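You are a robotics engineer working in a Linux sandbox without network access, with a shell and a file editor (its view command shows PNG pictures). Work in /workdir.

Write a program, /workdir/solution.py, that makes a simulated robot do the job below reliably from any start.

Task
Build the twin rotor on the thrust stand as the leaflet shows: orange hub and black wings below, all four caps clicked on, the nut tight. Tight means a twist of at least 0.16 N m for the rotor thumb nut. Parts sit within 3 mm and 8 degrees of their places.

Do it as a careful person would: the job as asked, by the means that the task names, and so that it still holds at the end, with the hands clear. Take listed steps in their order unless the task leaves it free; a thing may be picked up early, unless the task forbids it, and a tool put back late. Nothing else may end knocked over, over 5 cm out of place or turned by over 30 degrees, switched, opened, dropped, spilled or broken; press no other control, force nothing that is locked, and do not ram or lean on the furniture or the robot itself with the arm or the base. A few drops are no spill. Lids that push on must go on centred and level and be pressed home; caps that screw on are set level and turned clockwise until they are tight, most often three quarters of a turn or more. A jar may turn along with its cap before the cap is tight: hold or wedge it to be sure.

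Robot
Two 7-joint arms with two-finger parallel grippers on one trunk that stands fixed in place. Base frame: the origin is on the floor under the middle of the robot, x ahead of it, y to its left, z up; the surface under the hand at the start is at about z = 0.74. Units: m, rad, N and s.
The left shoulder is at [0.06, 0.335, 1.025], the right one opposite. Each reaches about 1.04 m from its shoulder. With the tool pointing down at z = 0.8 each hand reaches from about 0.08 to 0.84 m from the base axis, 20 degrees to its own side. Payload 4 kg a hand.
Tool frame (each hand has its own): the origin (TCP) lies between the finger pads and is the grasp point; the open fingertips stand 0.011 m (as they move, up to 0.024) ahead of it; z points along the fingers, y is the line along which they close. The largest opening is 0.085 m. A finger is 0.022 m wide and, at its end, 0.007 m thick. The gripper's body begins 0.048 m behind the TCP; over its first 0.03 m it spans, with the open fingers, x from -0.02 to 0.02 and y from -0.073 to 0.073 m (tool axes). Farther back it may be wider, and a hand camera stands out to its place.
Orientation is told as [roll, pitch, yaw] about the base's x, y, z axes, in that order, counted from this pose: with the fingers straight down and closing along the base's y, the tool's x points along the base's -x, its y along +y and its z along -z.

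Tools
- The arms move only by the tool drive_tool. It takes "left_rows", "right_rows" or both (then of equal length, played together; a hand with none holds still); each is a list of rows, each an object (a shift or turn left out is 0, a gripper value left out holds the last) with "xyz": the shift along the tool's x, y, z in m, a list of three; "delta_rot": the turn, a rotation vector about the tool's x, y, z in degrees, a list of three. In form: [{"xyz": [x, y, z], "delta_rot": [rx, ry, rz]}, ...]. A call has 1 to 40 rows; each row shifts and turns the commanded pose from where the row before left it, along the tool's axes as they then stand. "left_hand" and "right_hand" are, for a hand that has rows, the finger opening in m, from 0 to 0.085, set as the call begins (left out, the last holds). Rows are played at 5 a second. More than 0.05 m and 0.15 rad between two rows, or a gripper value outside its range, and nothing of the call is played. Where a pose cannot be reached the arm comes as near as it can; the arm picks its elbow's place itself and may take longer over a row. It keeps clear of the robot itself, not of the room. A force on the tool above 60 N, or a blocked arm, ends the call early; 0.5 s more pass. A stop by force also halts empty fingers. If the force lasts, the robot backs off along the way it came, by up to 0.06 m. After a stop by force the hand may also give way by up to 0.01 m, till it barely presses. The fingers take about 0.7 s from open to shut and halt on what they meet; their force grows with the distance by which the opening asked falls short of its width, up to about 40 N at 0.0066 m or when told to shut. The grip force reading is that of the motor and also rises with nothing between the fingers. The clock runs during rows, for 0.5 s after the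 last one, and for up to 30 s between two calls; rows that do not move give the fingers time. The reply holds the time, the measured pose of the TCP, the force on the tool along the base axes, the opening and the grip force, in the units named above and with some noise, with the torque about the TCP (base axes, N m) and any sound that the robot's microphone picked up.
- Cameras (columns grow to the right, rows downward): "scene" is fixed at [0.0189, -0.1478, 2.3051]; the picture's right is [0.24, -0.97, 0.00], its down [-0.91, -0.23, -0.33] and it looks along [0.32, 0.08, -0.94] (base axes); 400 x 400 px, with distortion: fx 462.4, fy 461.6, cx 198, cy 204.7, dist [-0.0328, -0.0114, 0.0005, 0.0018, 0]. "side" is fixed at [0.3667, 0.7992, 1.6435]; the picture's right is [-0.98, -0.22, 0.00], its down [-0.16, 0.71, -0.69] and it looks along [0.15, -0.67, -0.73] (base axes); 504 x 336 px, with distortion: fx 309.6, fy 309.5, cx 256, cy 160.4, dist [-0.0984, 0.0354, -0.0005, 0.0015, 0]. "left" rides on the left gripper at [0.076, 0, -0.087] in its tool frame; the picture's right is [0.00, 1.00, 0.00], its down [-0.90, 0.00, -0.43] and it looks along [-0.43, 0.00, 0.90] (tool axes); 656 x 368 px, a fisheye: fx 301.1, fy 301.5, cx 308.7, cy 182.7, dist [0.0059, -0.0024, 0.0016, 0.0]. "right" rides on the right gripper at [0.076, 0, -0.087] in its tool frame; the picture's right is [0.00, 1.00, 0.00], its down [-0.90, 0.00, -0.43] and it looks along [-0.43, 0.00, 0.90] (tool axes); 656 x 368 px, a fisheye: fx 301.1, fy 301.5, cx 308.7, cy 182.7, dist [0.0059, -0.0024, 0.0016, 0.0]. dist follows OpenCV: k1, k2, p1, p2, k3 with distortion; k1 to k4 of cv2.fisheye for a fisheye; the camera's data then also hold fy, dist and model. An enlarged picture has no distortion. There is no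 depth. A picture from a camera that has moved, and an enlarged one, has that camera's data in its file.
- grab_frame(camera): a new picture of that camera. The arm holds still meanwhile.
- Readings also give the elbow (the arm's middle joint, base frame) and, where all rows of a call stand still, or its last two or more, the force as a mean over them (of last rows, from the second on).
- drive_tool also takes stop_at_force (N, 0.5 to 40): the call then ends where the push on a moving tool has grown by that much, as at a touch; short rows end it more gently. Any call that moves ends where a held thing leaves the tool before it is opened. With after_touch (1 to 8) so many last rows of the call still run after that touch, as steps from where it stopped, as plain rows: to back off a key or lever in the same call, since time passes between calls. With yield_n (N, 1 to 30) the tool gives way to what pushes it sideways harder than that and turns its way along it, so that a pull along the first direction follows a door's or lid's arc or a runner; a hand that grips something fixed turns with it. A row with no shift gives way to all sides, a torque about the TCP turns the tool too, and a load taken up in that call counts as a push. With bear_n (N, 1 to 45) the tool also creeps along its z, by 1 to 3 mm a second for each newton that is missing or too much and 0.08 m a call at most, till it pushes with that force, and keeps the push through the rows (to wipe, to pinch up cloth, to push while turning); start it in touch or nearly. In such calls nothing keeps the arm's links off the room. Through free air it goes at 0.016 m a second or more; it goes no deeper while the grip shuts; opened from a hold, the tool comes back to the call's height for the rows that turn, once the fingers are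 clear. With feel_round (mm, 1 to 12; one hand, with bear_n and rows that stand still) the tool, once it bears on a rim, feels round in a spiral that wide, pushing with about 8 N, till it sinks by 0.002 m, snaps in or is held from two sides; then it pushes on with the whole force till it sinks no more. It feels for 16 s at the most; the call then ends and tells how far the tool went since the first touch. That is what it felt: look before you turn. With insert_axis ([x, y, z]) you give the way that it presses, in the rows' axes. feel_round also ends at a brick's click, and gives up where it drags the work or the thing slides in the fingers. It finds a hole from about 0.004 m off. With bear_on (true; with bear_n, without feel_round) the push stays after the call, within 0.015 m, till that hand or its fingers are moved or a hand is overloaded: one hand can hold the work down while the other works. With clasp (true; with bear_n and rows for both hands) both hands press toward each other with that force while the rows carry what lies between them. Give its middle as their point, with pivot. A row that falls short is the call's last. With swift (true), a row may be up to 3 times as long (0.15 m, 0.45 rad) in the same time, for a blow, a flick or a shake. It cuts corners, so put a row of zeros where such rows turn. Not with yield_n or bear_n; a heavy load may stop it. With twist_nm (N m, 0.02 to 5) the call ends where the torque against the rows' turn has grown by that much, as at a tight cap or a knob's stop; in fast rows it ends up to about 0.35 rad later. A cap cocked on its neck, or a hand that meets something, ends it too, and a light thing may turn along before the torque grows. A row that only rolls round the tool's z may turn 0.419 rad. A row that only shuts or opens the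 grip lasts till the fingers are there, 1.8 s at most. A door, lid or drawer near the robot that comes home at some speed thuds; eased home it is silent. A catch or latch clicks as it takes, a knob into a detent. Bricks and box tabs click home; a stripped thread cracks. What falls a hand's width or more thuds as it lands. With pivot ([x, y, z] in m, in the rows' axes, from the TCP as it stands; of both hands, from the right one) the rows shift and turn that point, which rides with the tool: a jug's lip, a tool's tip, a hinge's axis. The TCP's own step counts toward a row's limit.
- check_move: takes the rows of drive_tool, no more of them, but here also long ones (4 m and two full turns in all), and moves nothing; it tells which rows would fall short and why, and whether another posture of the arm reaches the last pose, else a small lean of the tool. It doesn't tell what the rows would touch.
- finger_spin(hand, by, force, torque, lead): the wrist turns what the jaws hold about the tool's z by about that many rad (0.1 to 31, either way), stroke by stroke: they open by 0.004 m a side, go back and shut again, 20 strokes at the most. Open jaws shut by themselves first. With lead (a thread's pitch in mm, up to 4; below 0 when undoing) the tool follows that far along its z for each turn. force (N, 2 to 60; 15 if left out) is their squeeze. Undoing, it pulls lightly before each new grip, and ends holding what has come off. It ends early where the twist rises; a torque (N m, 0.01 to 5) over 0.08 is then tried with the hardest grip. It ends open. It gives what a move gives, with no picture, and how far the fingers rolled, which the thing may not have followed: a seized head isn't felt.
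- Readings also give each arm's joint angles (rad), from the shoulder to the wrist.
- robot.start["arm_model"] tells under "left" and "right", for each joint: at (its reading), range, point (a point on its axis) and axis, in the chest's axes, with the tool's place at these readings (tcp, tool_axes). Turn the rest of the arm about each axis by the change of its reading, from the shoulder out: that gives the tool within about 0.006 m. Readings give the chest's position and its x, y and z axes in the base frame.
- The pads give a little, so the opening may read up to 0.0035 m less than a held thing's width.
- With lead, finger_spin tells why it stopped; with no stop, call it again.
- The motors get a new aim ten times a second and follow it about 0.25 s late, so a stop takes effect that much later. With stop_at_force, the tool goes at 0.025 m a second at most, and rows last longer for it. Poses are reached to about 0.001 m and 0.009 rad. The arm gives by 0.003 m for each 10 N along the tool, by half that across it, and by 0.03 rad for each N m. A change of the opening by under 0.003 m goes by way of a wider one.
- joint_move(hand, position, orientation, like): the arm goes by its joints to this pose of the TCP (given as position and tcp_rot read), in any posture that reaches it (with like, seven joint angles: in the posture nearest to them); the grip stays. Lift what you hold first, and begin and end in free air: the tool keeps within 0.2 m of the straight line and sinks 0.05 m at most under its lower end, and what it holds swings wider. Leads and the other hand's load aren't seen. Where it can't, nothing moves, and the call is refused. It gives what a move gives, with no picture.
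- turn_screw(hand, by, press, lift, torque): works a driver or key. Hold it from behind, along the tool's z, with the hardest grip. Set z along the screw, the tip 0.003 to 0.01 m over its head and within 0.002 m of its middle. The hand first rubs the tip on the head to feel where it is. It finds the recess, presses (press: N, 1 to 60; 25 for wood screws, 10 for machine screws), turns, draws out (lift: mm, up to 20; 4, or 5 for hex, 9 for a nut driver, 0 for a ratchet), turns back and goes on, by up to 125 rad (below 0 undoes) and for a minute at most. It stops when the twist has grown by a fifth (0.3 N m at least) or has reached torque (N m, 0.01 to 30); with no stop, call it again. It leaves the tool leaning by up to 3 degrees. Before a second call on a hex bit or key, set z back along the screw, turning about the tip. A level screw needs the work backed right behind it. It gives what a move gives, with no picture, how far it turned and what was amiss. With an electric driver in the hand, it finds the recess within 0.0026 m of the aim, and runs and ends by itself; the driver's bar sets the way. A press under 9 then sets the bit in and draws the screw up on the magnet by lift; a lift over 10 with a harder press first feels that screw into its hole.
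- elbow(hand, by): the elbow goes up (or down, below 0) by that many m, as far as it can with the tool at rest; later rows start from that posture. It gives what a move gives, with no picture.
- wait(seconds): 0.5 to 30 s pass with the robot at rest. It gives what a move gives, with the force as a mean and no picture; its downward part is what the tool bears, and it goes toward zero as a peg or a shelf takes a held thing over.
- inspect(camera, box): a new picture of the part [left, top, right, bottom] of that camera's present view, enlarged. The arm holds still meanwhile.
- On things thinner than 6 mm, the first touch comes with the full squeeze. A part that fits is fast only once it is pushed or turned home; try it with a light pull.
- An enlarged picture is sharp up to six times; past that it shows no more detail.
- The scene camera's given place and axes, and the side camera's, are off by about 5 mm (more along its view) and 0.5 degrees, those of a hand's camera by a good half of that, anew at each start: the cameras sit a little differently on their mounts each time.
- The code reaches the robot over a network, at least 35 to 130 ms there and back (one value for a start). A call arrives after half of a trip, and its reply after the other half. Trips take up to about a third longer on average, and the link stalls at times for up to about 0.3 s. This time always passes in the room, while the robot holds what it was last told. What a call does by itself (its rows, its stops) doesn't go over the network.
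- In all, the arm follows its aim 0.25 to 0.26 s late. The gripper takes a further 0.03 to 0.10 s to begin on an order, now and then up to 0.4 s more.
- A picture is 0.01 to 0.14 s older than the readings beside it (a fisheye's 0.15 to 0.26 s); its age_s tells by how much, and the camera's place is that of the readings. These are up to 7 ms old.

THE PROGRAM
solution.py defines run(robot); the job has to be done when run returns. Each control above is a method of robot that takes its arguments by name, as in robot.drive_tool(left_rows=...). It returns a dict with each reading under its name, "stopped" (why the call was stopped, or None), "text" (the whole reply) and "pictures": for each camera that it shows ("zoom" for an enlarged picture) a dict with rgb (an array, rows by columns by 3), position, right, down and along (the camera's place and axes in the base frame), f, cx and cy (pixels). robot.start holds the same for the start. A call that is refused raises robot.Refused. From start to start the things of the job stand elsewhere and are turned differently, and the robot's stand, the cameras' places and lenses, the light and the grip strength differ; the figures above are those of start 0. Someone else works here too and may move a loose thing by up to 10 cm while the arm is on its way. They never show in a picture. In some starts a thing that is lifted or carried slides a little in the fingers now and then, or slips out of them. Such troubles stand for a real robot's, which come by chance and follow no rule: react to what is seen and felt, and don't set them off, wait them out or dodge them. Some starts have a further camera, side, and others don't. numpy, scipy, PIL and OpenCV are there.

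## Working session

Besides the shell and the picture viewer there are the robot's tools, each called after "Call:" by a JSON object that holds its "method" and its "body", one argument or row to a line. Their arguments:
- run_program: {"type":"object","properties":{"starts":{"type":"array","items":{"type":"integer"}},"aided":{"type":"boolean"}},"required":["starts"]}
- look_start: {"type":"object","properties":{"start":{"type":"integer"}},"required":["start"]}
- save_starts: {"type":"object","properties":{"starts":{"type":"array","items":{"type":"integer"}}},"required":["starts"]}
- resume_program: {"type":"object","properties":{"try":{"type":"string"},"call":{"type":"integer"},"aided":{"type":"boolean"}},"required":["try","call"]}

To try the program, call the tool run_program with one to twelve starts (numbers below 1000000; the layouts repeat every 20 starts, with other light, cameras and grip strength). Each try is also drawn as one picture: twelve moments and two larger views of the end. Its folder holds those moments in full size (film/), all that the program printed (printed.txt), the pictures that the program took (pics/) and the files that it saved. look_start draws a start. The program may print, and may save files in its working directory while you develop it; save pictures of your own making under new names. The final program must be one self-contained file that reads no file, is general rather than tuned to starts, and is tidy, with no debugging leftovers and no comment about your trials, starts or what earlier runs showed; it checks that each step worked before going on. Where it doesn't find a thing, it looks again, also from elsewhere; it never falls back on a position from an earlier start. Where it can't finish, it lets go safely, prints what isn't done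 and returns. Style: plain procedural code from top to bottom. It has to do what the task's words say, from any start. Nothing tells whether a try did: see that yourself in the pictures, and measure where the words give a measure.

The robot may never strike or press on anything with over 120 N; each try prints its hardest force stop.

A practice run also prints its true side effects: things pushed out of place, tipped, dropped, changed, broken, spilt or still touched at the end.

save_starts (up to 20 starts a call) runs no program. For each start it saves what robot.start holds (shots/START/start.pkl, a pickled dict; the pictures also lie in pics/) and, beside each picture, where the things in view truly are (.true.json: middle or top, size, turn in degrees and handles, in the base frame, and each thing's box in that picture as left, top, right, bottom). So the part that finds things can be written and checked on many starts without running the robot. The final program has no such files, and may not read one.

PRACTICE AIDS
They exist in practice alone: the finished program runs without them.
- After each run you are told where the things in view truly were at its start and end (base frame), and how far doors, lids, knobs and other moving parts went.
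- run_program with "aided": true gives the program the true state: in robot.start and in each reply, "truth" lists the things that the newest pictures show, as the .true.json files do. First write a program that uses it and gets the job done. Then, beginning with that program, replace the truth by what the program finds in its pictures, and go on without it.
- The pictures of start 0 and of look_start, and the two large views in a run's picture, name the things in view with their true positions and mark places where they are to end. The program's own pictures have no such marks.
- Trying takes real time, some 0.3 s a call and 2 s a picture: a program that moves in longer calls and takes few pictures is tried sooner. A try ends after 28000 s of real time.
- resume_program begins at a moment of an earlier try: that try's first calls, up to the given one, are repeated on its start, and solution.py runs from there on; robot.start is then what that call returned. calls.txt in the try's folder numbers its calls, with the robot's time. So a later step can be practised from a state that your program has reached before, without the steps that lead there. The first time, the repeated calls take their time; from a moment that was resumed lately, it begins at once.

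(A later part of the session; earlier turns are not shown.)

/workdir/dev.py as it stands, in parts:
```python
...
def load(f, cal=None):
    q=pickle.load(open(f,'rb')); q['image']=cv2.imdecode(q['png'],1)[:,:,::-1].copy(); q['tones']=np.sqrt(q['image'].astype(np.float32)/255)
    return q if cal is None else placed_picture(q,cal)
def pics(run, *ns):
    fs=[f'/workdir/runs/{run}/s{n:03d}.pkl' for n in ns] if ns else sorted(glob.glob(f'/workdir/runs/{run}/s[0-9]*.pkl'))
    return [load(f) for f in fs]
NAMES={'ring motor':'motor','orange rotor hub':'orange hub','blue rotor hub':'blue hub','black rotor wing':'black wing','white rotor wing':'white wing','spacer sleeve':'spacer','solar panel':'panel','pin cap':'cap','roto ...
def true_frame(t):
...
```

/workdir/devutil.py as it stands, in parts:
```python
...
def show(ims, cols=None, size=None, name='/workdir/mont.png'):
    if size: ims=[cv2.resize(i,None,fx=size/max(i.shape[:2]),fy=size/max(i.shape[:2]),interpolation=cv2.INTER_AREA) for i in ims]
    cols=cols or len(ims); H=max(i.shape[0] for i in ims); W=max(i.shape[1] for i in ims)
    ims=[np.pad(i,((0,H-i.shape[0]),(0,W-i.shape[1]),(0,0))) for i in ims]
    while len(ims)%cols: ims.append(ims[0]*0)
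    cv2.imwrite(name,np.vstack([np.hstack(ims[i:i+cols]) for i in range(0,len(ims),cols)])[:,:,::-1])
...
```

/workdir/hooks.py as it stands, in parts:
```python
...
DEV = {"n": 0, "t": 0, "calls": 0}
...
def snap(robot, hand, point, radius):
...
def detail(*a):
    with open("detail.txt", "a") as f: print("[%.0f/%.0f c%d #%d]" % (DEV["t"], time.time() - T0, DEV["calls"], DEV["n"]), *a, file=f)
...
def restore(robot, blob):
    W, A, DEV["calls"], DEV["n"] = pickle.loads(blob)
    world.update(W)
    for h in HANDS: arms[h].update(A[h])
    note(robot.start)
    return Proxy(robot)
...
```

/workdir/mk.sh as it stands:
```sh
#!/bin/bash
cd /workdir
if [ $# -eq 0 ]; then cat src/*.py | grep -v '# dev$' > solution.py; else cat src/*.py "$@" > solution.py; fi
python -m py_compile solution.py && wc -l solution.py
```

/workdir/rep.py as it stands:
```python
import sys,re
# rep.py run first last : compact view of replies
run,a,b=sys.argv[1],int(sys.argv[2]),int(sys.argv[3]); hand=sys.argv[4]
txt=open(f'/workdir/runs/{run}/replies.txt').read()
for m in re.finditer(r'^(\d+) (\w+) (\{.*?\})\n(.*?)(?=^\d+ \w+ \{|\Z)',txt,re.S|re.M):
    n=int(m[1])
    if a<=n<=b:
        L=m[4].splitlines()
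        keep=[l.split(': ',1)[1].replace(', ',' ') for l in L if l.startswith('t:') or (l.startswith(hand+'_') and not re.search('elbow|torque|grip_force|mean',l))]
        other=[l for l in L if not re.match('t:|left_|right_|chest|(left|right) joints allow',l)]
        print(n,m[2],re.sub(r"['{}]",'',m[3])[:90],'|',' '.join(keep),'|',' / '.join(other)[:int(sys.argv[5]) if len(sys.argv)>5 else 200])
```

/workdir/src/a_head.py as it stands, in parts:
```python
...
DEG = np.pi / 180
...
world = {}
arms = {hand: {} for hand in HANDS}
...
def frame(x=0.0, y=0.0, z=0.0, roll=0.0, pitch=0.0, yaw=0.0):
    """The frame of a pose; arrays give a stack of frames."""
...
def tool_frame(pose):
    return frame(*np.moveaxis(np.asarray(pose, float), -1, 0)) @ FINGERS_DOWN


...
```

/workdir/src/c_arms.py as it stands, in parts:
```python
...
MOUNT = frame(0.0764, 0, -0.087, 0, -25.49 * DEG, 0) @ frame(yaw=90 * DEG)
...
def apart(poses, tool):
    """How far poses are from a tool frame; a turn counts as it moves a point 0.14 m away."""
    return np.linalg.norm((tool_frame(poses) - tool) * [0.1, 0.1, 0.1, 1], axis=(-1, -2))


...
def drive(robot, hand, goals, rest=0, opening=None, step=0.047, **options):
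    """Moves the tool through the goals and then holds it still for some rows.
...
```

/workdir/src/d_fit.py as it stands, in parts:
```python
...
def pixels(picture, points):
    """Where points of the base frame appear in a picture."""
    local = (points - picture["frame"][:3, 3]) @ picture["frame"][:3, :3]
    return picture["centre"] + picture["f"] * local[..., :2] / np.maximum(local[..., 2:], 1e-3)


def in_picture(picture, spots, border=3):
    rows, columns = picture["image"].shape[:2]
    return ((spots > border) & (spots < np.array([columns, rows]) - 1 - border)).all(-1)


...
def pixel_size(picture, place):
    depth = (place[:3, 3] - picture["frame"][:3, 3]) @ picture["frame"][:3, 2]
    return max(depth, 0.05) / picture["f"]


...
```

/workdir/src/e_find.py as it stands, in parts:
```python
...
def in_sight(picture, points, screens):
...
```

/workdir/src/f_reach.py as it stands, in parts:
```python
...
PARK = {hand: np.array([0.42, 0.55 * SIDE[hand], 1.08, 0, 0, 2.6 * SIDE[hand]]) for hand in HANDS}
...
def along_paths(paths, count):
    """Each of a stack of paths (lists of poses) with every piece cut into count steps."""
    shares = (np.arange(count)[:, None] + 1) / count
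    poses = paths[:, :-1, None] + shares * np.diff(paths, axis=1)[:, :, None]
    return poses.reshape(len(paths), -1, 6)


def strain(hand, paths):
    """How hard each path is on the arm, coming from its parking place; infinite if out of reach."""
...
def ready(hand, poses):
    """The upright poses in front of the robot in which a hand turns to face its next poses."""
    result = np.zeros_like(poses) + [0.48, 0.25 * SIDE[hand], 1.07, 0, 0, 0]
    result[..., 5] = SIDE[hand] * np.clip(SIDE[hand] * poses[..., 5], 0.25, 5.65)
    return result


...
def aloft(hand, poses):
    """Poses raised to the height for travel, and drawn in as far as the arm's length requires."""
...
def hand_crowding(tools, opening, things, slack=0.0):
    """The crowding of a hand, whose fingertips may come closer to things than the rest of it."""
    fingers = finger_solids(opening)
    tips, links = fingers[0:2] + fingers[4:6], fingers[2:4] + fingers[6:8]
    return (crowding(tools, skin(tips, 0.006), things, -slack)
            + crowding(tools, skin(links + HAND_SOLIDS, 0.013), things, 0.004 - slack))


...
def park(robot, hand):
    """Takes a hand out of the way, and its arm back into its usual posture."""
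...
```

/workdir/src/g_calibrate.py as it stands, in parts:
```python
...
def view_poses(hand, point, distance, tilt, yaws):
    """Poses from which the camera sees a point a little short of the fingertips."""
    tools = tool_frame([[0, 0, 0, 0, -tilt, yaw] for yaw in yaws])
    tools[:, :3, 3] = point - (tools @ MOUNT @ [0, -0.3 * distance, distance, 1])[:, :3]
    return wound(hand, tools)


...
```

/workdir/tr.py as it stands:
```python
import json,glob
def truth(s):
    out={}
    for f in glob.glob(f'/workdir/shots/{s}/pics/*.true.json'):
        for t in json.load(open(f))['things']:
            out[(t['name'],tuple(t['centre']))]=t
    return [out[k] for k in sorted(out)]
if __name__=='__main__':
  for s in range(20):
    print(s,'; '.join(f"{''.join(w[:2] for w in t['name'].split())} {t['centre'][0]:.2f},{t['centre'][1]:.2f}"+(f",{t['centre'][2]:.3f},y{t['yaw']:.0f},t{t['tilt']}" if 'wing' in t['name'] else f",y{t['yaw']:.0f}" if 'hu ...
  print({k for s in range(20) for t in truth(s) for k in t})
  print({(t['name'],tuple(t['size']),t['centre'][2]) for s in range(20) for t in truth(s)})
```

```bash
cd /workdir; python - <<'E'
import numpy as np,glob,collections
G=collections.defaultdict(list)
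for f in glob.glob('runs/017*/aim.txt'):
    for l in open(f):
        a,b,c=l.split('|'); a=a.split(); m=np.array(a[2:],float); r=np.array(c.split(),float)
        k='fast' if r[3]>1 else 'rest1' if r[2]>1 else 'rest2' if r[1]>1 else 'rest3 fast' if r[0]>25 else 'rest3' if r[0]>1 else 'still'
        G[k].append(m)
np.set_printoptions(precision=2,suppress=True)
for k,v in G.items(): v=np.array(v); print(k,len(v),'rms',np.sqrt((v**2).mean(0)),'mean',v.mean(0),'p95',np.percentile(np.linalg.norm(v[:,:3],axis=1),[50,90,99]))
E
python rep.py 017_start0 53 58 right; python rep.py 017_start4 72 76 left 300;  python rep.py 017_start4 149 153 right 300; python rep.py 017_start9 166 168 left 300;python rep.py 017_start9 166 168 right 300
```

```text
rest2 140 rms [0.93 1.1  1.23 0.13 0.12 0.12] mean [-0.02  0.03 -0.11  0.01 -0.02  0.  ] p95 [1.55 2.78 4.18]
fast 216 rms [1.24 1.34 1.24 0.18 0.17 0.16] mean [ 0.05  0.09  0.09  0.01 -0.03 -0.01] p95 [1.9  3.33 4.32]
rest3 89 rms [0.76 0.79 0.85 0.15 0.13 0.14] mean [ 0.01 -0.09  0.03  0.02 -0.02 -0.02] p95 [1.18 2.08 2.55]
rest3 fast 62 rms [1.25 1.39 1.19 0.15 0.13 0.14] mean [ 0.18  0.16 -0.05  0.03  0.   -0.03] p95 [1.74 3.32 4.48]
rest1 58 rms [0.71 0.76 0.76 0.17 0.13 0.14] mean [-0.05 -0.06 -0.15  0.01  0.02 -0.02] p95 [1.1  1.81 2.92]
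still 63 rms [0.46 0.51 0.58 0.12 0.12 0.11] mean [-0.03 -0.09  0.12  0.02  0.01 -0.03] p95 [0.77 1.31 1.8 ]
53 drive_tool left_rows: 7 | 141.4 [0.4201 -0.5498 1.0825] [-0.002 -0.002 -2.599] [0.2 0.1 1.0] 0.0851 [-0.848 0.297 -0.415 1.415 0.119 1.457 0.979] | 
54 drive_tool right_rows: 24, right_hand: 0.06 | 147.7 [0.3921 -0.0538 0.8327] [-0.005 -0.262 2.094] [-0.1 -0.7 0.8] 0.0604 [0.216 0.621 -0.419 1.885 -0.035 0.661 -1.581] | 
55 drive_tool right_rows: 15, stop_at_force: 7 | 151.8 [0.382 -0.0457 0.7667] [-0.005 -0.262 2.094] [1.1 -0.8 -0.3] 0.0604 [0.267 0.756 -0.389 1.941 0.005 0.469 -1.606] | 
56 drive_tool right_rows: 3, right_hand: 0.0 | 153.4 [0.3818 -0.0459 0.7671] [0.0 -0.264 2.094] [-0.1 -0.6 2.0] 0.044 [0.265 0.756 -0.391 1.936 0.003 0.48 -1.604] | 
57 drive_tool right_rows: 9 | 155.8 [0.3876 -0.0567 1.0673] [0.0 0.0 2.091] [1.4 -0.7 -0.3] 0.044 [0.422 0.307 -0.377 1.447 0.113 1.41 -1.852] | 
58 drive_tool right_rows: 4, right_hand: 0.085 | 157.2 [0.3885 -0.0561 1.0768] [-0.002 0.003 2.091] [-0.2 0.0 0.3] 0.0851 [0.428 0.305 -0.375 1.419 0.115 1.438 -1.852] | heard: thud
72 drive_tool right_rows: 15, stop_at_force: 7 | 201.0 [0.4202 0.5508 1.0794] [-0.004 0.003 2.595] [-0.1 0.3 -0.3] 0.0848 [-0.806 0.286 -0.346 1.433 0.094 1.436 1.007] | 
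73 drive_tool right_rows: 3, right_hand: 0.0 | 202.5 [0.4202 0.5508 1.0794] [-0.004 0.003 2.595] [-0.5 -0.4 -0.2] 0.0848 [-0.806 0.286 -0.346 1.433 0.094 1.436 1.007] | 
74 drive_tool right_rows: 9 | 205.2 [0.4202 0.5508 1.0794] [-0.004 0.003 2.595] [-0.7 0.4 -0.2] 0.0848 [-0.806 0.286 -0.346 1.433 0.094 1.436 1.007] | right hand out of reach, approached as far as the arm can: row 7 (row 7: joint 4 at its end (1 is at the shoulder); short by 0.04 m and 0.07 rad)
75 drive_tool right_rows: 3, right_hand: 0.085 | 206.9 [0.4202 0.5508 1.0794] [-0.004 0.003 2.595] [-0.1 -0.4 0.6] 0.0848 [-0.806 0.286 -0.346 1.433 0.094 1.436 1.007] | heard: thud
76 drive_tool right_rows: 10 | 209.9 [0.4202 0.5509 1.0793] [-0.002 0.003 2.597] [0.3 0.1 0.1] 0.0854 [-0.806 0.286 -0.346 1.431 0.094 1.436 1.007] | 
149 drive_tool right_rows: 32, right_hand: 0.048 | 424.9 [0.7303 -0.1896 0.8285] [-0.003 -0.433 1.048] [-0.9 0.7 -0.5] 0.0483 [-0.101 0.962 -0.309 1.183 -0.154 0.782 -2.046] | 
150 drive_tool right_rows: 15, stop_at_force: 7 | 429.1 [0.7424 -0.1693 0.7693] [-0.001 -0.433 1.048] [-0.4 0.2 0.3] 0.0483 [-0.056 1.073 -0.29 1.143 -0.161 0.705 -2.037] | 
151 drive_tool right_rows: 3, right_hand: 0.0 | 430.6 [0.7426 -0.1694 0.7697] [-0.003 -0.433 1.048] [0.4 -0.3 0.3] 0.0312 [-0.056 1.073 -0.29 1.143 -0.161 0.705 -2.037] | 
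152 drive_tool right_rows: 9 | 434.2 [0.7318 -0.1891 1.0218] [-0.005 -0.086 1.046] [-0.4 -0.8 -0.4] 0.0312 [0.175 1.105 -0.044 0.089 -0.023 1.888 -2.299] | right hand out of reach, approached as far as the arm can: row 8 (row 8: joint 4 at its end (1 is at the shoulder); short by 0.007 m and 0.017 rad)
153 drive_tool right_rows: 3, right_hand: 0.085 | 436.0 [0.7316 -0.19 1.0217] [-0.005 -0.086 1.046] [-0.6 0.4 0.5] 0.0847 [0.175 1.1 -0.044 0.103 -0.023 1.88 -2.297] | heard: thud
166 drive_tool left_rows: 15, stop_at_force: 7 | 474.9 [0.7519 0.0919 0.7714] [-0.002 0.665 2.752] [0.1 0.9 0.4] 0.0405 [0.265 0.974 -0.077 1.504 0.452 0.003 -0.349] | 
167 drive_tool left_rows: 3, left_hand: 0.0 | 476.5 [0.7519 0.0918 0.7714] [-0.002 0.665 2.752] [-0.2 0.0 0.6] 0.0239 [0.265 0.974 -0.077 1.504 0.452 0.002 -0.349] | 
168 drive_tool left_rows: 9 | 480.8 [0.7211 0.1033 1.0306] [-0.002 0.11 2.754] [0.1 -0.6 -0.5] 0.0239 [0.325 1.127 -0.305 0.019 0.298 1.885 0.056] | left hand out of reach, approached as far as the arm can: row 9 (row 9: joint 4 at its end (1 is at the shoulder); short by 0.041 m and 0.105 rad)
166 drive_tool left_rows: 15, stop_at_force: 7 | 474.9 [0.4226 -0.5498 1.0801] [-0.002 0.0 -2.601] [-0.1 0.6 0.2] 0.0849 [-0.534 0.271 0.021 1.429 -0.007 1.443 1.096] | 
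167 drive_tool left_rows: 3, left_hand: 0.0 | 476.5 [0.4226 -0.5498 1.0801] [-0.002 0.0 -2.601] [-0.2 0.0 -0.2] 0.0849 [-0.534 0.271 0.021 1.429 -0.007 1.443 1.096] | 
168 drive_tool left_rows: 9 | 480.8 [0.4226 -0.5498 1.0801] [-0.002 0.0 -2.601] [-0.7 0.0 -0.5] 0.0849 [-0.534 0.271 0.021 1.429 -0.007 1.443 1.096] | left hand out of reach, approached as far as the arm can: row 9 (row 9: joint 4 at its end (1 is at the shoulder); short by 0.041 m and 0.105 rad)
```

```bash
cd /workdir; python - <<'E'
import numpy as np,glob,collections
G=collections.defaultdict(list)
for f in glob.glob('runs/017*/aim.txt'):
    L=[]
    for l in open(f):
        a,b,c=l.split('|'); a=a.split(); m=np.array(a[2:],float); r=np.array(c.split(),float); sd=np.array(b.split(),float)
        k='fast' if r[3]>1 else 'rest1' if r[2]>1 else 'rest2' if r[1]>1 else 'rest3 fast' if r[0]>25 else 'rest3' if r[0]>1 else 'still'
        L.append((int(a[0]),a[1],k,m,sd))
    for p,q in zip(L,L[1:]):
        if q[0]-p[0]<=2 and p[1]==q[1]: G[p[2],q[2]].append(np.r_[p[3],q[3],p[4]**2/(p[4]**2+np.repeat([.6,.2],3)**2)])
for k,v in G.items():
    v=np.array(v)
    if len(v)>20:
        a,b=v[:,:3].ravel(),v[:,6:9].ravel(); c,d=v[:,3:6].ravel(),v[:,9:12].ravel()
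        print(k,len(v),'pos slope %.2f (gain %.2f) resid %.2f; rot slope %.2f (gain %.2f)'%(a@b/(a@a),v[:,12:15].mean(),np.std(b-a*(a@b/(a@a))),c@d/(c@c),v[:,15:].mean()))
E
```

```text
('rest2', 'rest2') 112 pos slope -0.12 (gain 0.36) resid 1.12; rot slope 0.38 (gain 0.20)
('rest2', 'fast') 28 pos slope 0.14 (gain 0.25) resid 1.15; rot slope 0.07 (gain 0.13)
('rest3', 'rest3') 25 pos slope -0.22 (gain 0.42) resid 0.71; rot slope 0.01 (gain 0.25)
('rest3', 'fast') 62 pos slope -0.00 (gain 0.22) resid 1.27; rot slope 0.46 (gain 0.14)
('fast', 'fast') 67 pos slope -0.25 (gain 0.28) resid 1.28; rot slope 0.06 (gain 0.15)
('rest3 fast', 'rest1') 58 pos slope -0.23 (gain 0.37) resid 0.68; rot slope 0.89 (gain 0.17)
('rest1', 'still') 58 pos slope 0.61 (gain 0.29) resid 0.26; rot slope 0.63 (gain 0.13)
('still', 'fast') 59 pos slope 0.22 (gain 0.26) resid 1.26; rot slope 0.50 (gain 0.16)
('fast', 'rest3') 54 pos slope 0.51 (gain 0.23) resid 0.50; rot slope 0.31 (gain 0.12)
('fast', 'rest3 fast') 29 pos slope -0.12 (gain 0.33) resid 1.21; rot slope -0.11 (gain 0.12)
```

```bash
cd /workdir; cat > t.py <<'E'
exec(open('dev.py').read())
ims=[]
for s in (0,4,7,9):
    D,T=pickle.load(open(f'runs/017_start{s}/drops.pkl','rb'))
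    P=pics(f'017_start{s}')[-20:]
    seen=[]
    for t in T:
        if t['name'] in NAMES and t['centre'][2]>.7 and (t['tilt']>6 or (t['name']=='rotor thumb nut' and s in (0,4)) or (s==0 and t['name'] in('ring motor','spacer sleeve'))) and not any(np.allclose(t['centre'],c,atol=.01) for c in seen):
            seen.append(t['centre'])
            c=np.array([t['centre']]); best=None
            for p in P:
                if in_sight(p,c,[])[0] and in_picture(p,pixels(p,c),40)[0]:
                    z=pixel_size(p,frame(*c[0]))
                    if best is None or z<best[0]: best=(z,p)
            if best is None: print('unseen',s,t); continue
            z,p=best; u,v=pixels(p,c)[0]; r=(.095 if 'wing' in t['name'] else .055 if 'hub' in t['name'] else .035)/z
            M=np.array([[130/r,0,130-u*130/r],[0,130/r,130-v*130/r]])
            im=cv2.warpAffine(p['image'],M,(260,260),flags=cv2.INTER_CUBIC)
            cv2.putText(im,f"{s} {NAMES[t['name']]} {t['tilt']}",(3,14),0,.5,(0,255,0),1)
            ims.append(im)
show(ims,6)
E
python t.py
```

```text
(no output)
```

View /workdir/mont.png

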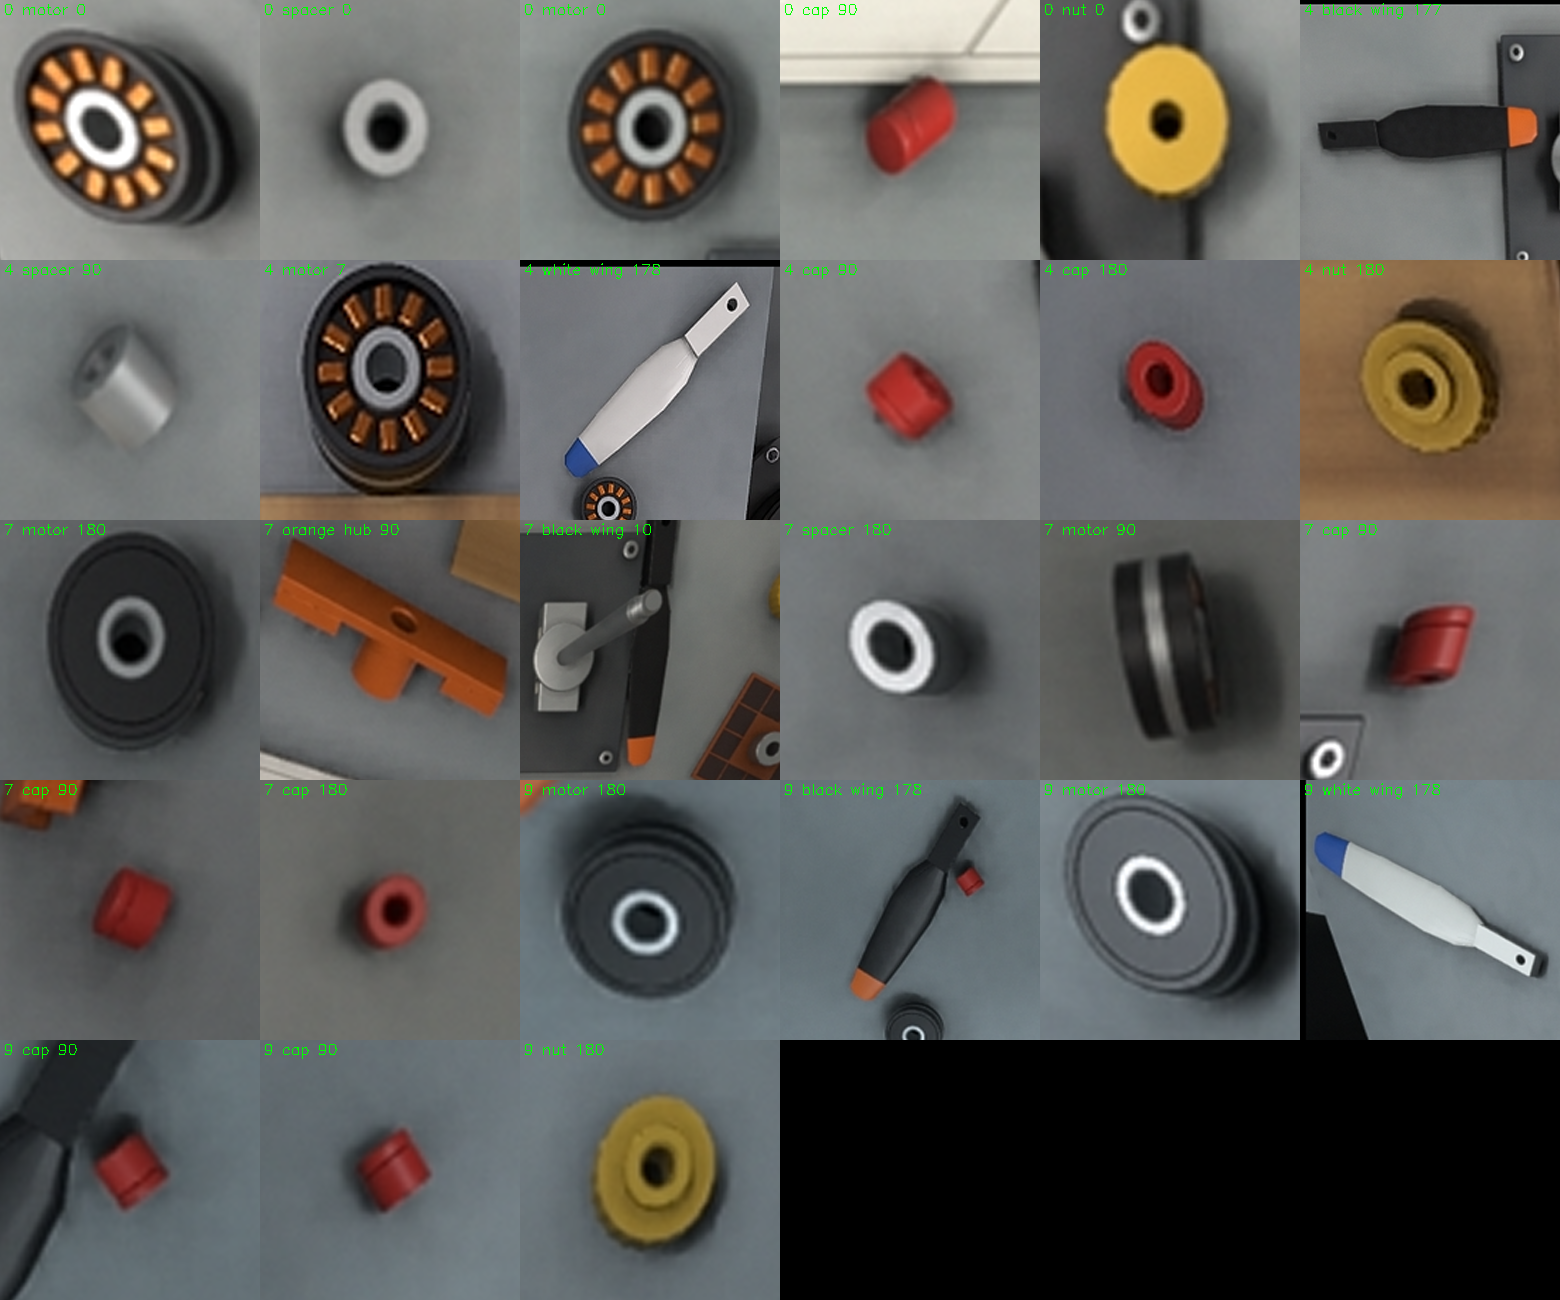

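```bash
cd /workdir; cat > close.py <<'E'

def run(robot):
    import glob
    tool = robot.start["left_position"]
    for s in (0, 4, 7, 9):
        last = open(f"/workdir/runs/017_start{s}/calls.txt").read().split()[-3]
        if abs(float(last) - robot.start["t"]) < 1.5: break
    robot = restore(robot, open(f"/workdir/runs/017_start{s}/state01.pkl", "rb").read())
    DEV["n"] = 100
    D, T = pickle.load(open(f"/workdir/runs/017_start{s}/drops.pkl", "rb"))
    seen, index = [], []
    for t in sorted(T, key=lambda t: t["centre"][1]):
        if ("wing" in t["name"] and "rest" not in t["name"] or t["tilt"] > 6 and "stand" not in t["name"] and "leaf" not in t["name"] or "nut" in t["name"]) and t["centre"][2] > 0.7 and not any(np.allclose(t["centre"], c, atol=0.01) for c in seen):
            seen.append(t["centre"])
            c = np.array(t["centre"]); hand = "left" if c[1] > 0 else "right"
            other = "right" if hand == "left" else "left"
            if apart(PARK[other], arms[other]["tool"]) > 0.02: park(robot, other)
            poses = np.vstack([view_poses(hand, c, d, tilt * DEG, np.arange(0, 360, 30) * DEG) for d, tilt in ((0.24, 0), (0.24, 20))])
            cost = strain(hand, np.stack([ready(hand, poses), aloft(hand, poses), poses], 1)) + hand_crowding(tool_frame(along_paths(np.stack([aloft(hand, poses), poses], 1), 4)), 0.085, world["things"])
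            poses = poses[cost < 2.5]
            if len(poses) < 3: detail("few", t); continue
            eyes = (tool_frame(poses) @ MOUNT)[:, :3, 3]
            chosen = [eyes[:, 2].argmin()]
            while len(chosen) < 3: chosen.append(np.linalg.norm(eyes[:, None] - eyes[chosen], axis=2).min(1).argmax())
            ns = []
            for pose in sorted(poses[chosen], key=lambda p: p[5]):
                drive(robot, hand, [aloft(hand, arms[hand]["aim"]), ready(hand, pose), aloft(hand, pose), pose], rest=3)
                ns.append(snap(robot, hand, c, 0.1 if "wing" in t["name"] else 0.06 if "hub" in t["name"] else 0.04)["n"])
            drive(robot, hand, [aloft(hand, arms[hand]["aim"]), ready(hand, pose)])
            index.append((t, ns))
    pickle.dump(index, open("index.pkl", "wb"))
E
./mk.sh hooks.py close.py; tail -n1 runs/017*/calls.txt
```

```text
1901 solution.py
==> runs/017_start0/calls.txt <==
196 504.0 s drive_tool

==> runs/017_start4/calls.txt <==
203 517.7 s joint_move

==> runs/017_start7/calls.txt <==
218 565.5 s joint_move

==> runs/017_start9/calls.txt <==
225 579.8 s drive_tool
```

```bash
cd /workdir && ls && wc -l src/*.py && cat mk.sh && cat src/a_head.py src/b_shapes.py
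```

```text
__pycache__
ba.py
ba2.py
base.py
calR0.npy
chk.py
close.py
cov.py
dbg.py
det.py
dev.py
devutil.py
dims.py
drop.py
geo.py
held.py
hooks.py
k.py
kin.py
lf.py
lf2.py
lf3.py
m.py
mk.sh
mkworlds.py
mont.png
mont.py
mont2.png
o1.txt
off.py
old
pics
prof
rep.py
runs
shots
slidetest.py
solution.py
src
st.py
start0
t.py
t1.py
t2.py
tr.py
w.py
w2.py
worlds.pkl
   91 src/a_head.py
  164 src/b_shapes.py
  132 src/c_arms.py
  135 src/d_fit.py
  215 src/e_find.py
  213 src/f_reach.py
   83 src/g_calibrate.py
  266 src/h_plan.py
   84 src/i_stock.py
  426 src/j_work.py
 1809 total
#!/bin/bash
cd /workdir
if [ $# -eq 0 ]; then cat src/*.py | grep -v '# dev$' > solution.py; else cat src/*.py "$@" > solution.py; fi
python -m py_compile solution.py && wc -l solution.py
"""Builds the twin rotor on the thrust stand, in the order of the leaflet.

The hand cameras survey the table and are calibrated on the stand's four screws. Each part is
then located by fitting its edges, gripped, measured again in the fingers, lowered onto the
shaft or its pin under force control, and checked in a picture before the next one is taken.

A pose is [x, y, z, roll, pitch, yaw]; a frame is a 4 x 4 matrix. A part's own frame has its
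origin at the bottom of its bore. Units are m, rad and N.
"""
import cv2
import numpy as np
from scipy import ndimage
from scipy.optimize import least_squares
from scipy.spatial import Delaunay, KDTree
from scipy.spatial.transform import Rotation

MM = 0.001
DEG = np.pi / 180
HANDS = ("left", "right")
SIDE = {"left": 1, "right": -1}
TABLE = 0.74

world = {}
arms = {hand: {} for hand in HANDS}


# ---------------------------------------------------------------- frames

def wrap(angle, period=2 * np.pi):
    return (angle + period / 2) % period - period / 2


def unit(vectors):
    return vectors / (np.linalg.norm(vectors, axis=-1, keepdims=True) + 1e-12)


def frame(x=0.0, y=0.0, z=0.0, roll=0.0, pitch=0.0, yaw=0.0):
    """The frame of a pose; arrays give a stack of frames."""
    values = np.stack(np.broadcast_arrays(x, y, z, roll, pitch, yaw), -1).astype(float)
    result = np.zeros(values.shape[:-1] + (4, 4))
    turns = Rotation.from_euler("xyz", values[..., 3:].reshape(-1, 3)).as_matrix()
    result[..., :3, :3] = turns.reshape(values.shape[:-1] + (3, 3))
    result[..., :3, 3] = values[..., :3]
    result[..., 3, 3] = 1
    return result


def inverse(place):
    return np.linalg.inv(place)


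def carried(place, points):
    """Points given in a frame, expressed in that frame's parent."""
    return points @ np.swapaxes(place[..., :3, :3], -1, -2) + place[..., None, :3, 3]


def heading(place):
    return np.arctan2(place[..., 1, 0], place[..., 0, 0])


def lean(place):
    return np.arccos(np.clip(place[..., 2, 2], -1, 1))


def gap(first, second):
    """Horizontal distance between the origins of two frames."""
    return np.linalg.norm(first[..., :2, 3] - second[..., :2, 3], axis=-1)


FINGERS_DOWN = np.diag([-1.0, 1.0, -1.0, 1.0])


def tool_frame(pose):
    return frame(*np.moveaxis(np.asarray(pose, float), -1, 0)) @ FINGERS_DOWN


def tool_pose(place, yaw_near=0.0):
    """The pose of a tool frame, with the yaw wound to lie nearest to yaw_near."""
    turns = (place @ FINGERS_DOWN)[..., :3, :3]
    angles = Rotation.from_matrix(turns.reshape(-1, 3, 3)).as_euler("xyz")
    angles = angles.reshape(turns.shape[:-1])
    angles[..., 2] = yaw_near + wrap(angles[..., 2] - yaw_near)
    return np.concatenate([place[..., :3, 3], angles], -1)


def shifted(pose, dx=0.0, dy=0.0, dz=0.0):
    result = np.array(pose, float)
    result[..., 0] += dx
    result[..., 1] += dy
    result[..., 2] += dz
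    return result


# ---------------------------------------------------------------- shapes (given in mm)

def post(radius, bottom, top, x=0.0, y=0.0):
    return "post", np.array([x, y, radius, bottom, top]) * MM


def block(x0, x1, y0, y1, z0, z1):
    return "block", np.sort([[x0, y0, z0], [x1, y1, z1]], axis=0) * MM


def ring(radius, z, x=0.0, y=0.0):
    """Points and tangents along a level circle."""
    angles = np.linspace(0, 2 * np.pi, int(16 + 2.5 * radius), endpoint=False)
    cos, sin = np.cos(angles), np.sin(angles)
    points = np.c_[x + radius * cos, y + radius * sin, np.full(len(angles), z)] * MM
    return points, np.c_[-sin, cos, np.zeros(len(angles))]


def line(*corners):
    """Points and tangents along straight pieces from corner to corner."""
    corners = np.array(corners, float)
    points, tangents = [], []
    for start, end in zip(corners, corners[1:]):
        count = max(1, int(np.linalg.norm(end - start) / 2.2))
        points.append(start + np.outer((np.arange(count) + 0.5) / count, end - start))
        tangents.append(np.tile(unit(end - start), (count, 1)))
    return np.vstack(points) * MM, np.vstack(tangents)


def block_edges(solid):
    (x0, y0, z0), (x1, y1, z1) = solid[1] / MM
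    corners = [(x0, y0), (x1, y0), (x1, y1), (x0, y1)]
    rims = [line(*[(x, y, z) for x, y in corners + corners[:1]]) for z in (z0, z1)]
    return rims + [line((x, y, z0), (x, y, z1)) for x, y in corners]


def shape(solids, marks=(), plain=(), bulk=(), dome=np.inf):
    """Solids show their edges and hide others, marks are further edges, plain solids only hide.

    Bulk is further room that the thing takes up. Above the height dome it is rounded, so that
    its edges show on the far side only.
    """
    edges = list(marks)
    for solid in solids:
        if solid[0] == "block":
            edges += block_edges(solid)
        else:
            x, y, radius, bottom, top = solid[1] / MM
            edges += [ring(radius, bottom, x, y), ring(radius, top, x, y)]
    bulk = [*solids, *plain, *bulk]
    ends = np.vstack([size if kind == "block" else
                      [[*size[:2] - size[2], size[3]], [*size[:2] + size[2], size[4]]]
                      for kind, size in bulk])
    return {"solids": [*solids, *plain], "bulk": bulk, "dome": dome * MM,
            "corners": np.stack(np.meshgrid(*zip(ends.min(0), ends.max(0))), -1).reshape(-1, 3),
            "posts": [size for kind, size in solids if kind == "post"],
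            "points": np.vstack([edge[0] for edge in edges]),
            "tangents": np.vstack([edge[1] for edge in edges])}


PIN_RADIUS, PIN_TOP, HUB_FLOOR, ROOT_HEIGHT = 30 * MM, 28 * MM, 6 * MM, 12 * MM
BLADE = [(36, 9.4, 7, 1.0), (47, 14.5, 7.2, 2.5), (71, 16.7, 7, 2.5), (111, 14.2, 7, 1.5),
         (130, 12.3, 7, 1.25), (146.5, 9.8, 6.5, 0.75), (150.2, 4.5, 7, 0.5)]


def wing_shape(twist):
    """BLADE lists distance from the bore, half width, height and the rise of the leading edge."""
    left = [(x, half, z + twist * rise) for x, half, z, rise in BLADE]
    right = [(x, -half, z - twist * rise) for x, half, z, rise in BLADE]
    top = ROOT_HEIGHT / MM
    tip_border = line(left[4], (BLADE[4][0], 0, 8.5), right[4])
    return shape([block(-9, 34, -8, 8, 0, top)],
                 [ring(3.25, top), line(*left, *right[::-1]), tip_border],
                 plain=[block(34, 42, -8, 8, 6, 8), block(42, 128, -11, 11, 6.5, 7.5)],
                 bulk=[block(34, 42, -11, 11, 3, 11), block(42, 150, -16, 16, 4, 10)])


def hub_shape():
    walls = [block(22 * a, 46 * a, 8.7 * b, 11.3 * b, 6, 14) for a in (-1, 1) for b in (-1, 1)]
    pins = [post(3, 6, 27, x) for x in (-30, 30)]
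    return shape([post(11, 6, 33.7), block(-46, 46, -11.3, 11.3, 0, 6)] + walls + pins,
                 [ring(5.5, 34)])


def panel_shape():
    cells = [line((-38, -38, 3), (38, -38, 3), (38, 38, 3), (-38, 38, 3), (-38, -38, 3))]
    return shape([post(12, 3, 15.7), block(-40, 40, -40, 40, 0, 3)], [ring(5.5, 16)] + cells)


def leaflet_shape():
    """A board that leans back from its lower edge; steps stand in for its slope."""
    face = line((0, -212, 0), (0, 212, 0), (148, 212, 264), (148, -212, 264), (0, -212, 0))
    steps = np.linspace(0, 1, 9)[1:]
    return shape([], [face], [block(148 * k, 160, -212, 212, 0, 264 * k) for k in steps],
                 [block(148 * k - 24, 170, -220, 220, 0, 264 * k + 5) for k in steps])


SHAPES = {
    "motor": shape([post(22, 0.3, 19.7)],
                   [ring(5.5, 20), ring(9, 20), ring(19, 20), ring(22, 8), ring(22, 12)]),
    "spacer": shape([post(11, 0.5, 19.4)], [ring(6.3, 20), ring(10.4, 20)]),
    "cap": shape([post(7.85, 0.4, 13.5)], dome=13),
    "nut": shape([post(15.55, 3.8, 16)], [ring(4.7, 16)], [post(9, 0, 3.8)]),
    "panel": panel_shape(),
    "orange hub": hub_shape(),
    "blue hub": hub_shape(),
    "black wing": wing_shape(-1),
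    "white wing": wing_shape(1),
    "rest": shape([block(-70, 70, -55, 55, 0, 5)],
                  bulk=[block(57 * end, 63 * end, -55, 55, 0, 10) for end in (-1, 1)]),
    "leaflet": leaflet_shape(),
    "wall": shape([block(395, 500, -900, 900, 0, 900)]),
}

SCREWS = np.array([[x, y, 15.1] for x in (-44, 44) for y in (-64, 64)]) * MM
FLANGE, SHOULDER, SHAFT_TIP = 40 * MM, 184 * MM, 198.5 * MM
SHAPES["stand"] = shape(
    [block(-55, 55, -75, 75, 0, 12), block(-14, 14, -32, 32, 12, 34), post(20, 34, 40)],
    [ring(radius, 15.1, x, y) for x, y, _ in SCREWS / MM for radius in (2.2, 4.7)],
    [post(5, 40, SHAFT_TIP / MM)])


def tip_reach(opening):
    """How far the fingertips stand ahead of the tool's origin."""
    return np.sqrt(0.05715 ** 2 - (opening / 2 - 0.0051) ** 2) - 0.0325


def finger_solids(opening):
    tip, half = tip_reach(opening) / MM, opening / 2 / MM
    solids = []
    for side in (-1, 1):
        solids += [block(-11, 11, side * half, side * (half + 7), tip - 38, tip),
                   block(-11, 11, side * (half + 7), side * (half + 14), tip - 44, tip - 6),
                   block(-15, 15, side * half, side * (half + 32), tip - 58, tip - 39),
                   block(-20, 20, side * min(half, 9), side * 68, -85, tip - 56)]
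    return solids


HAND_SOLIDS = [block(-20, 20, -42, 42, -100, -48), post(38, -350, -98),
               block(-55, -30, -17, 17, -123, -82), block(62, 99, -15, 15, -118, -82),
               block(35, 65, -8, 8, -128, -100), block(30, 80, -48, 48, -176, -134)]


def hidden(solids, points, eye, swell):
    """Which points are out of the eye's sight behind the solids, grown all round by swell."""
    rays = eye - points
    rays[np.abs(rays) < 1e-9] = 1e-9
    result = np.zeros(len(points), bool)
    for kind, size in solids:
        if kind == "block":
            cuts = np.stack([size[0] - swell - points, size[1] + swell - points]) / rays
            enter, leave = cuts.min(0).max(1), cuts.max(0).min(1)
        else:
            offset, flat = points[:, :2] - size[:2], rays[:, :2]
            a, b = (flat ** 2).sum(1), (offset * flat).sum(1)
            root = np.sqrt(np.maximum(
                b * b - a * ((offset ** 2).sum(1) - (size[2] + swell) ** 2), 0))
            cuts = (np.array([[size[3] - swell], [size[4] + swell]]) - points[:, 2]) / rays[:, 2]
            enter = np.maximum((-b - root) / a, cuts.min(0))
            leave = np.minimum((-b + root) / a, cuts.max(0))
        result |= np.maximum(enter, 0) < np.minimum(leave, 1)
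    return result
```

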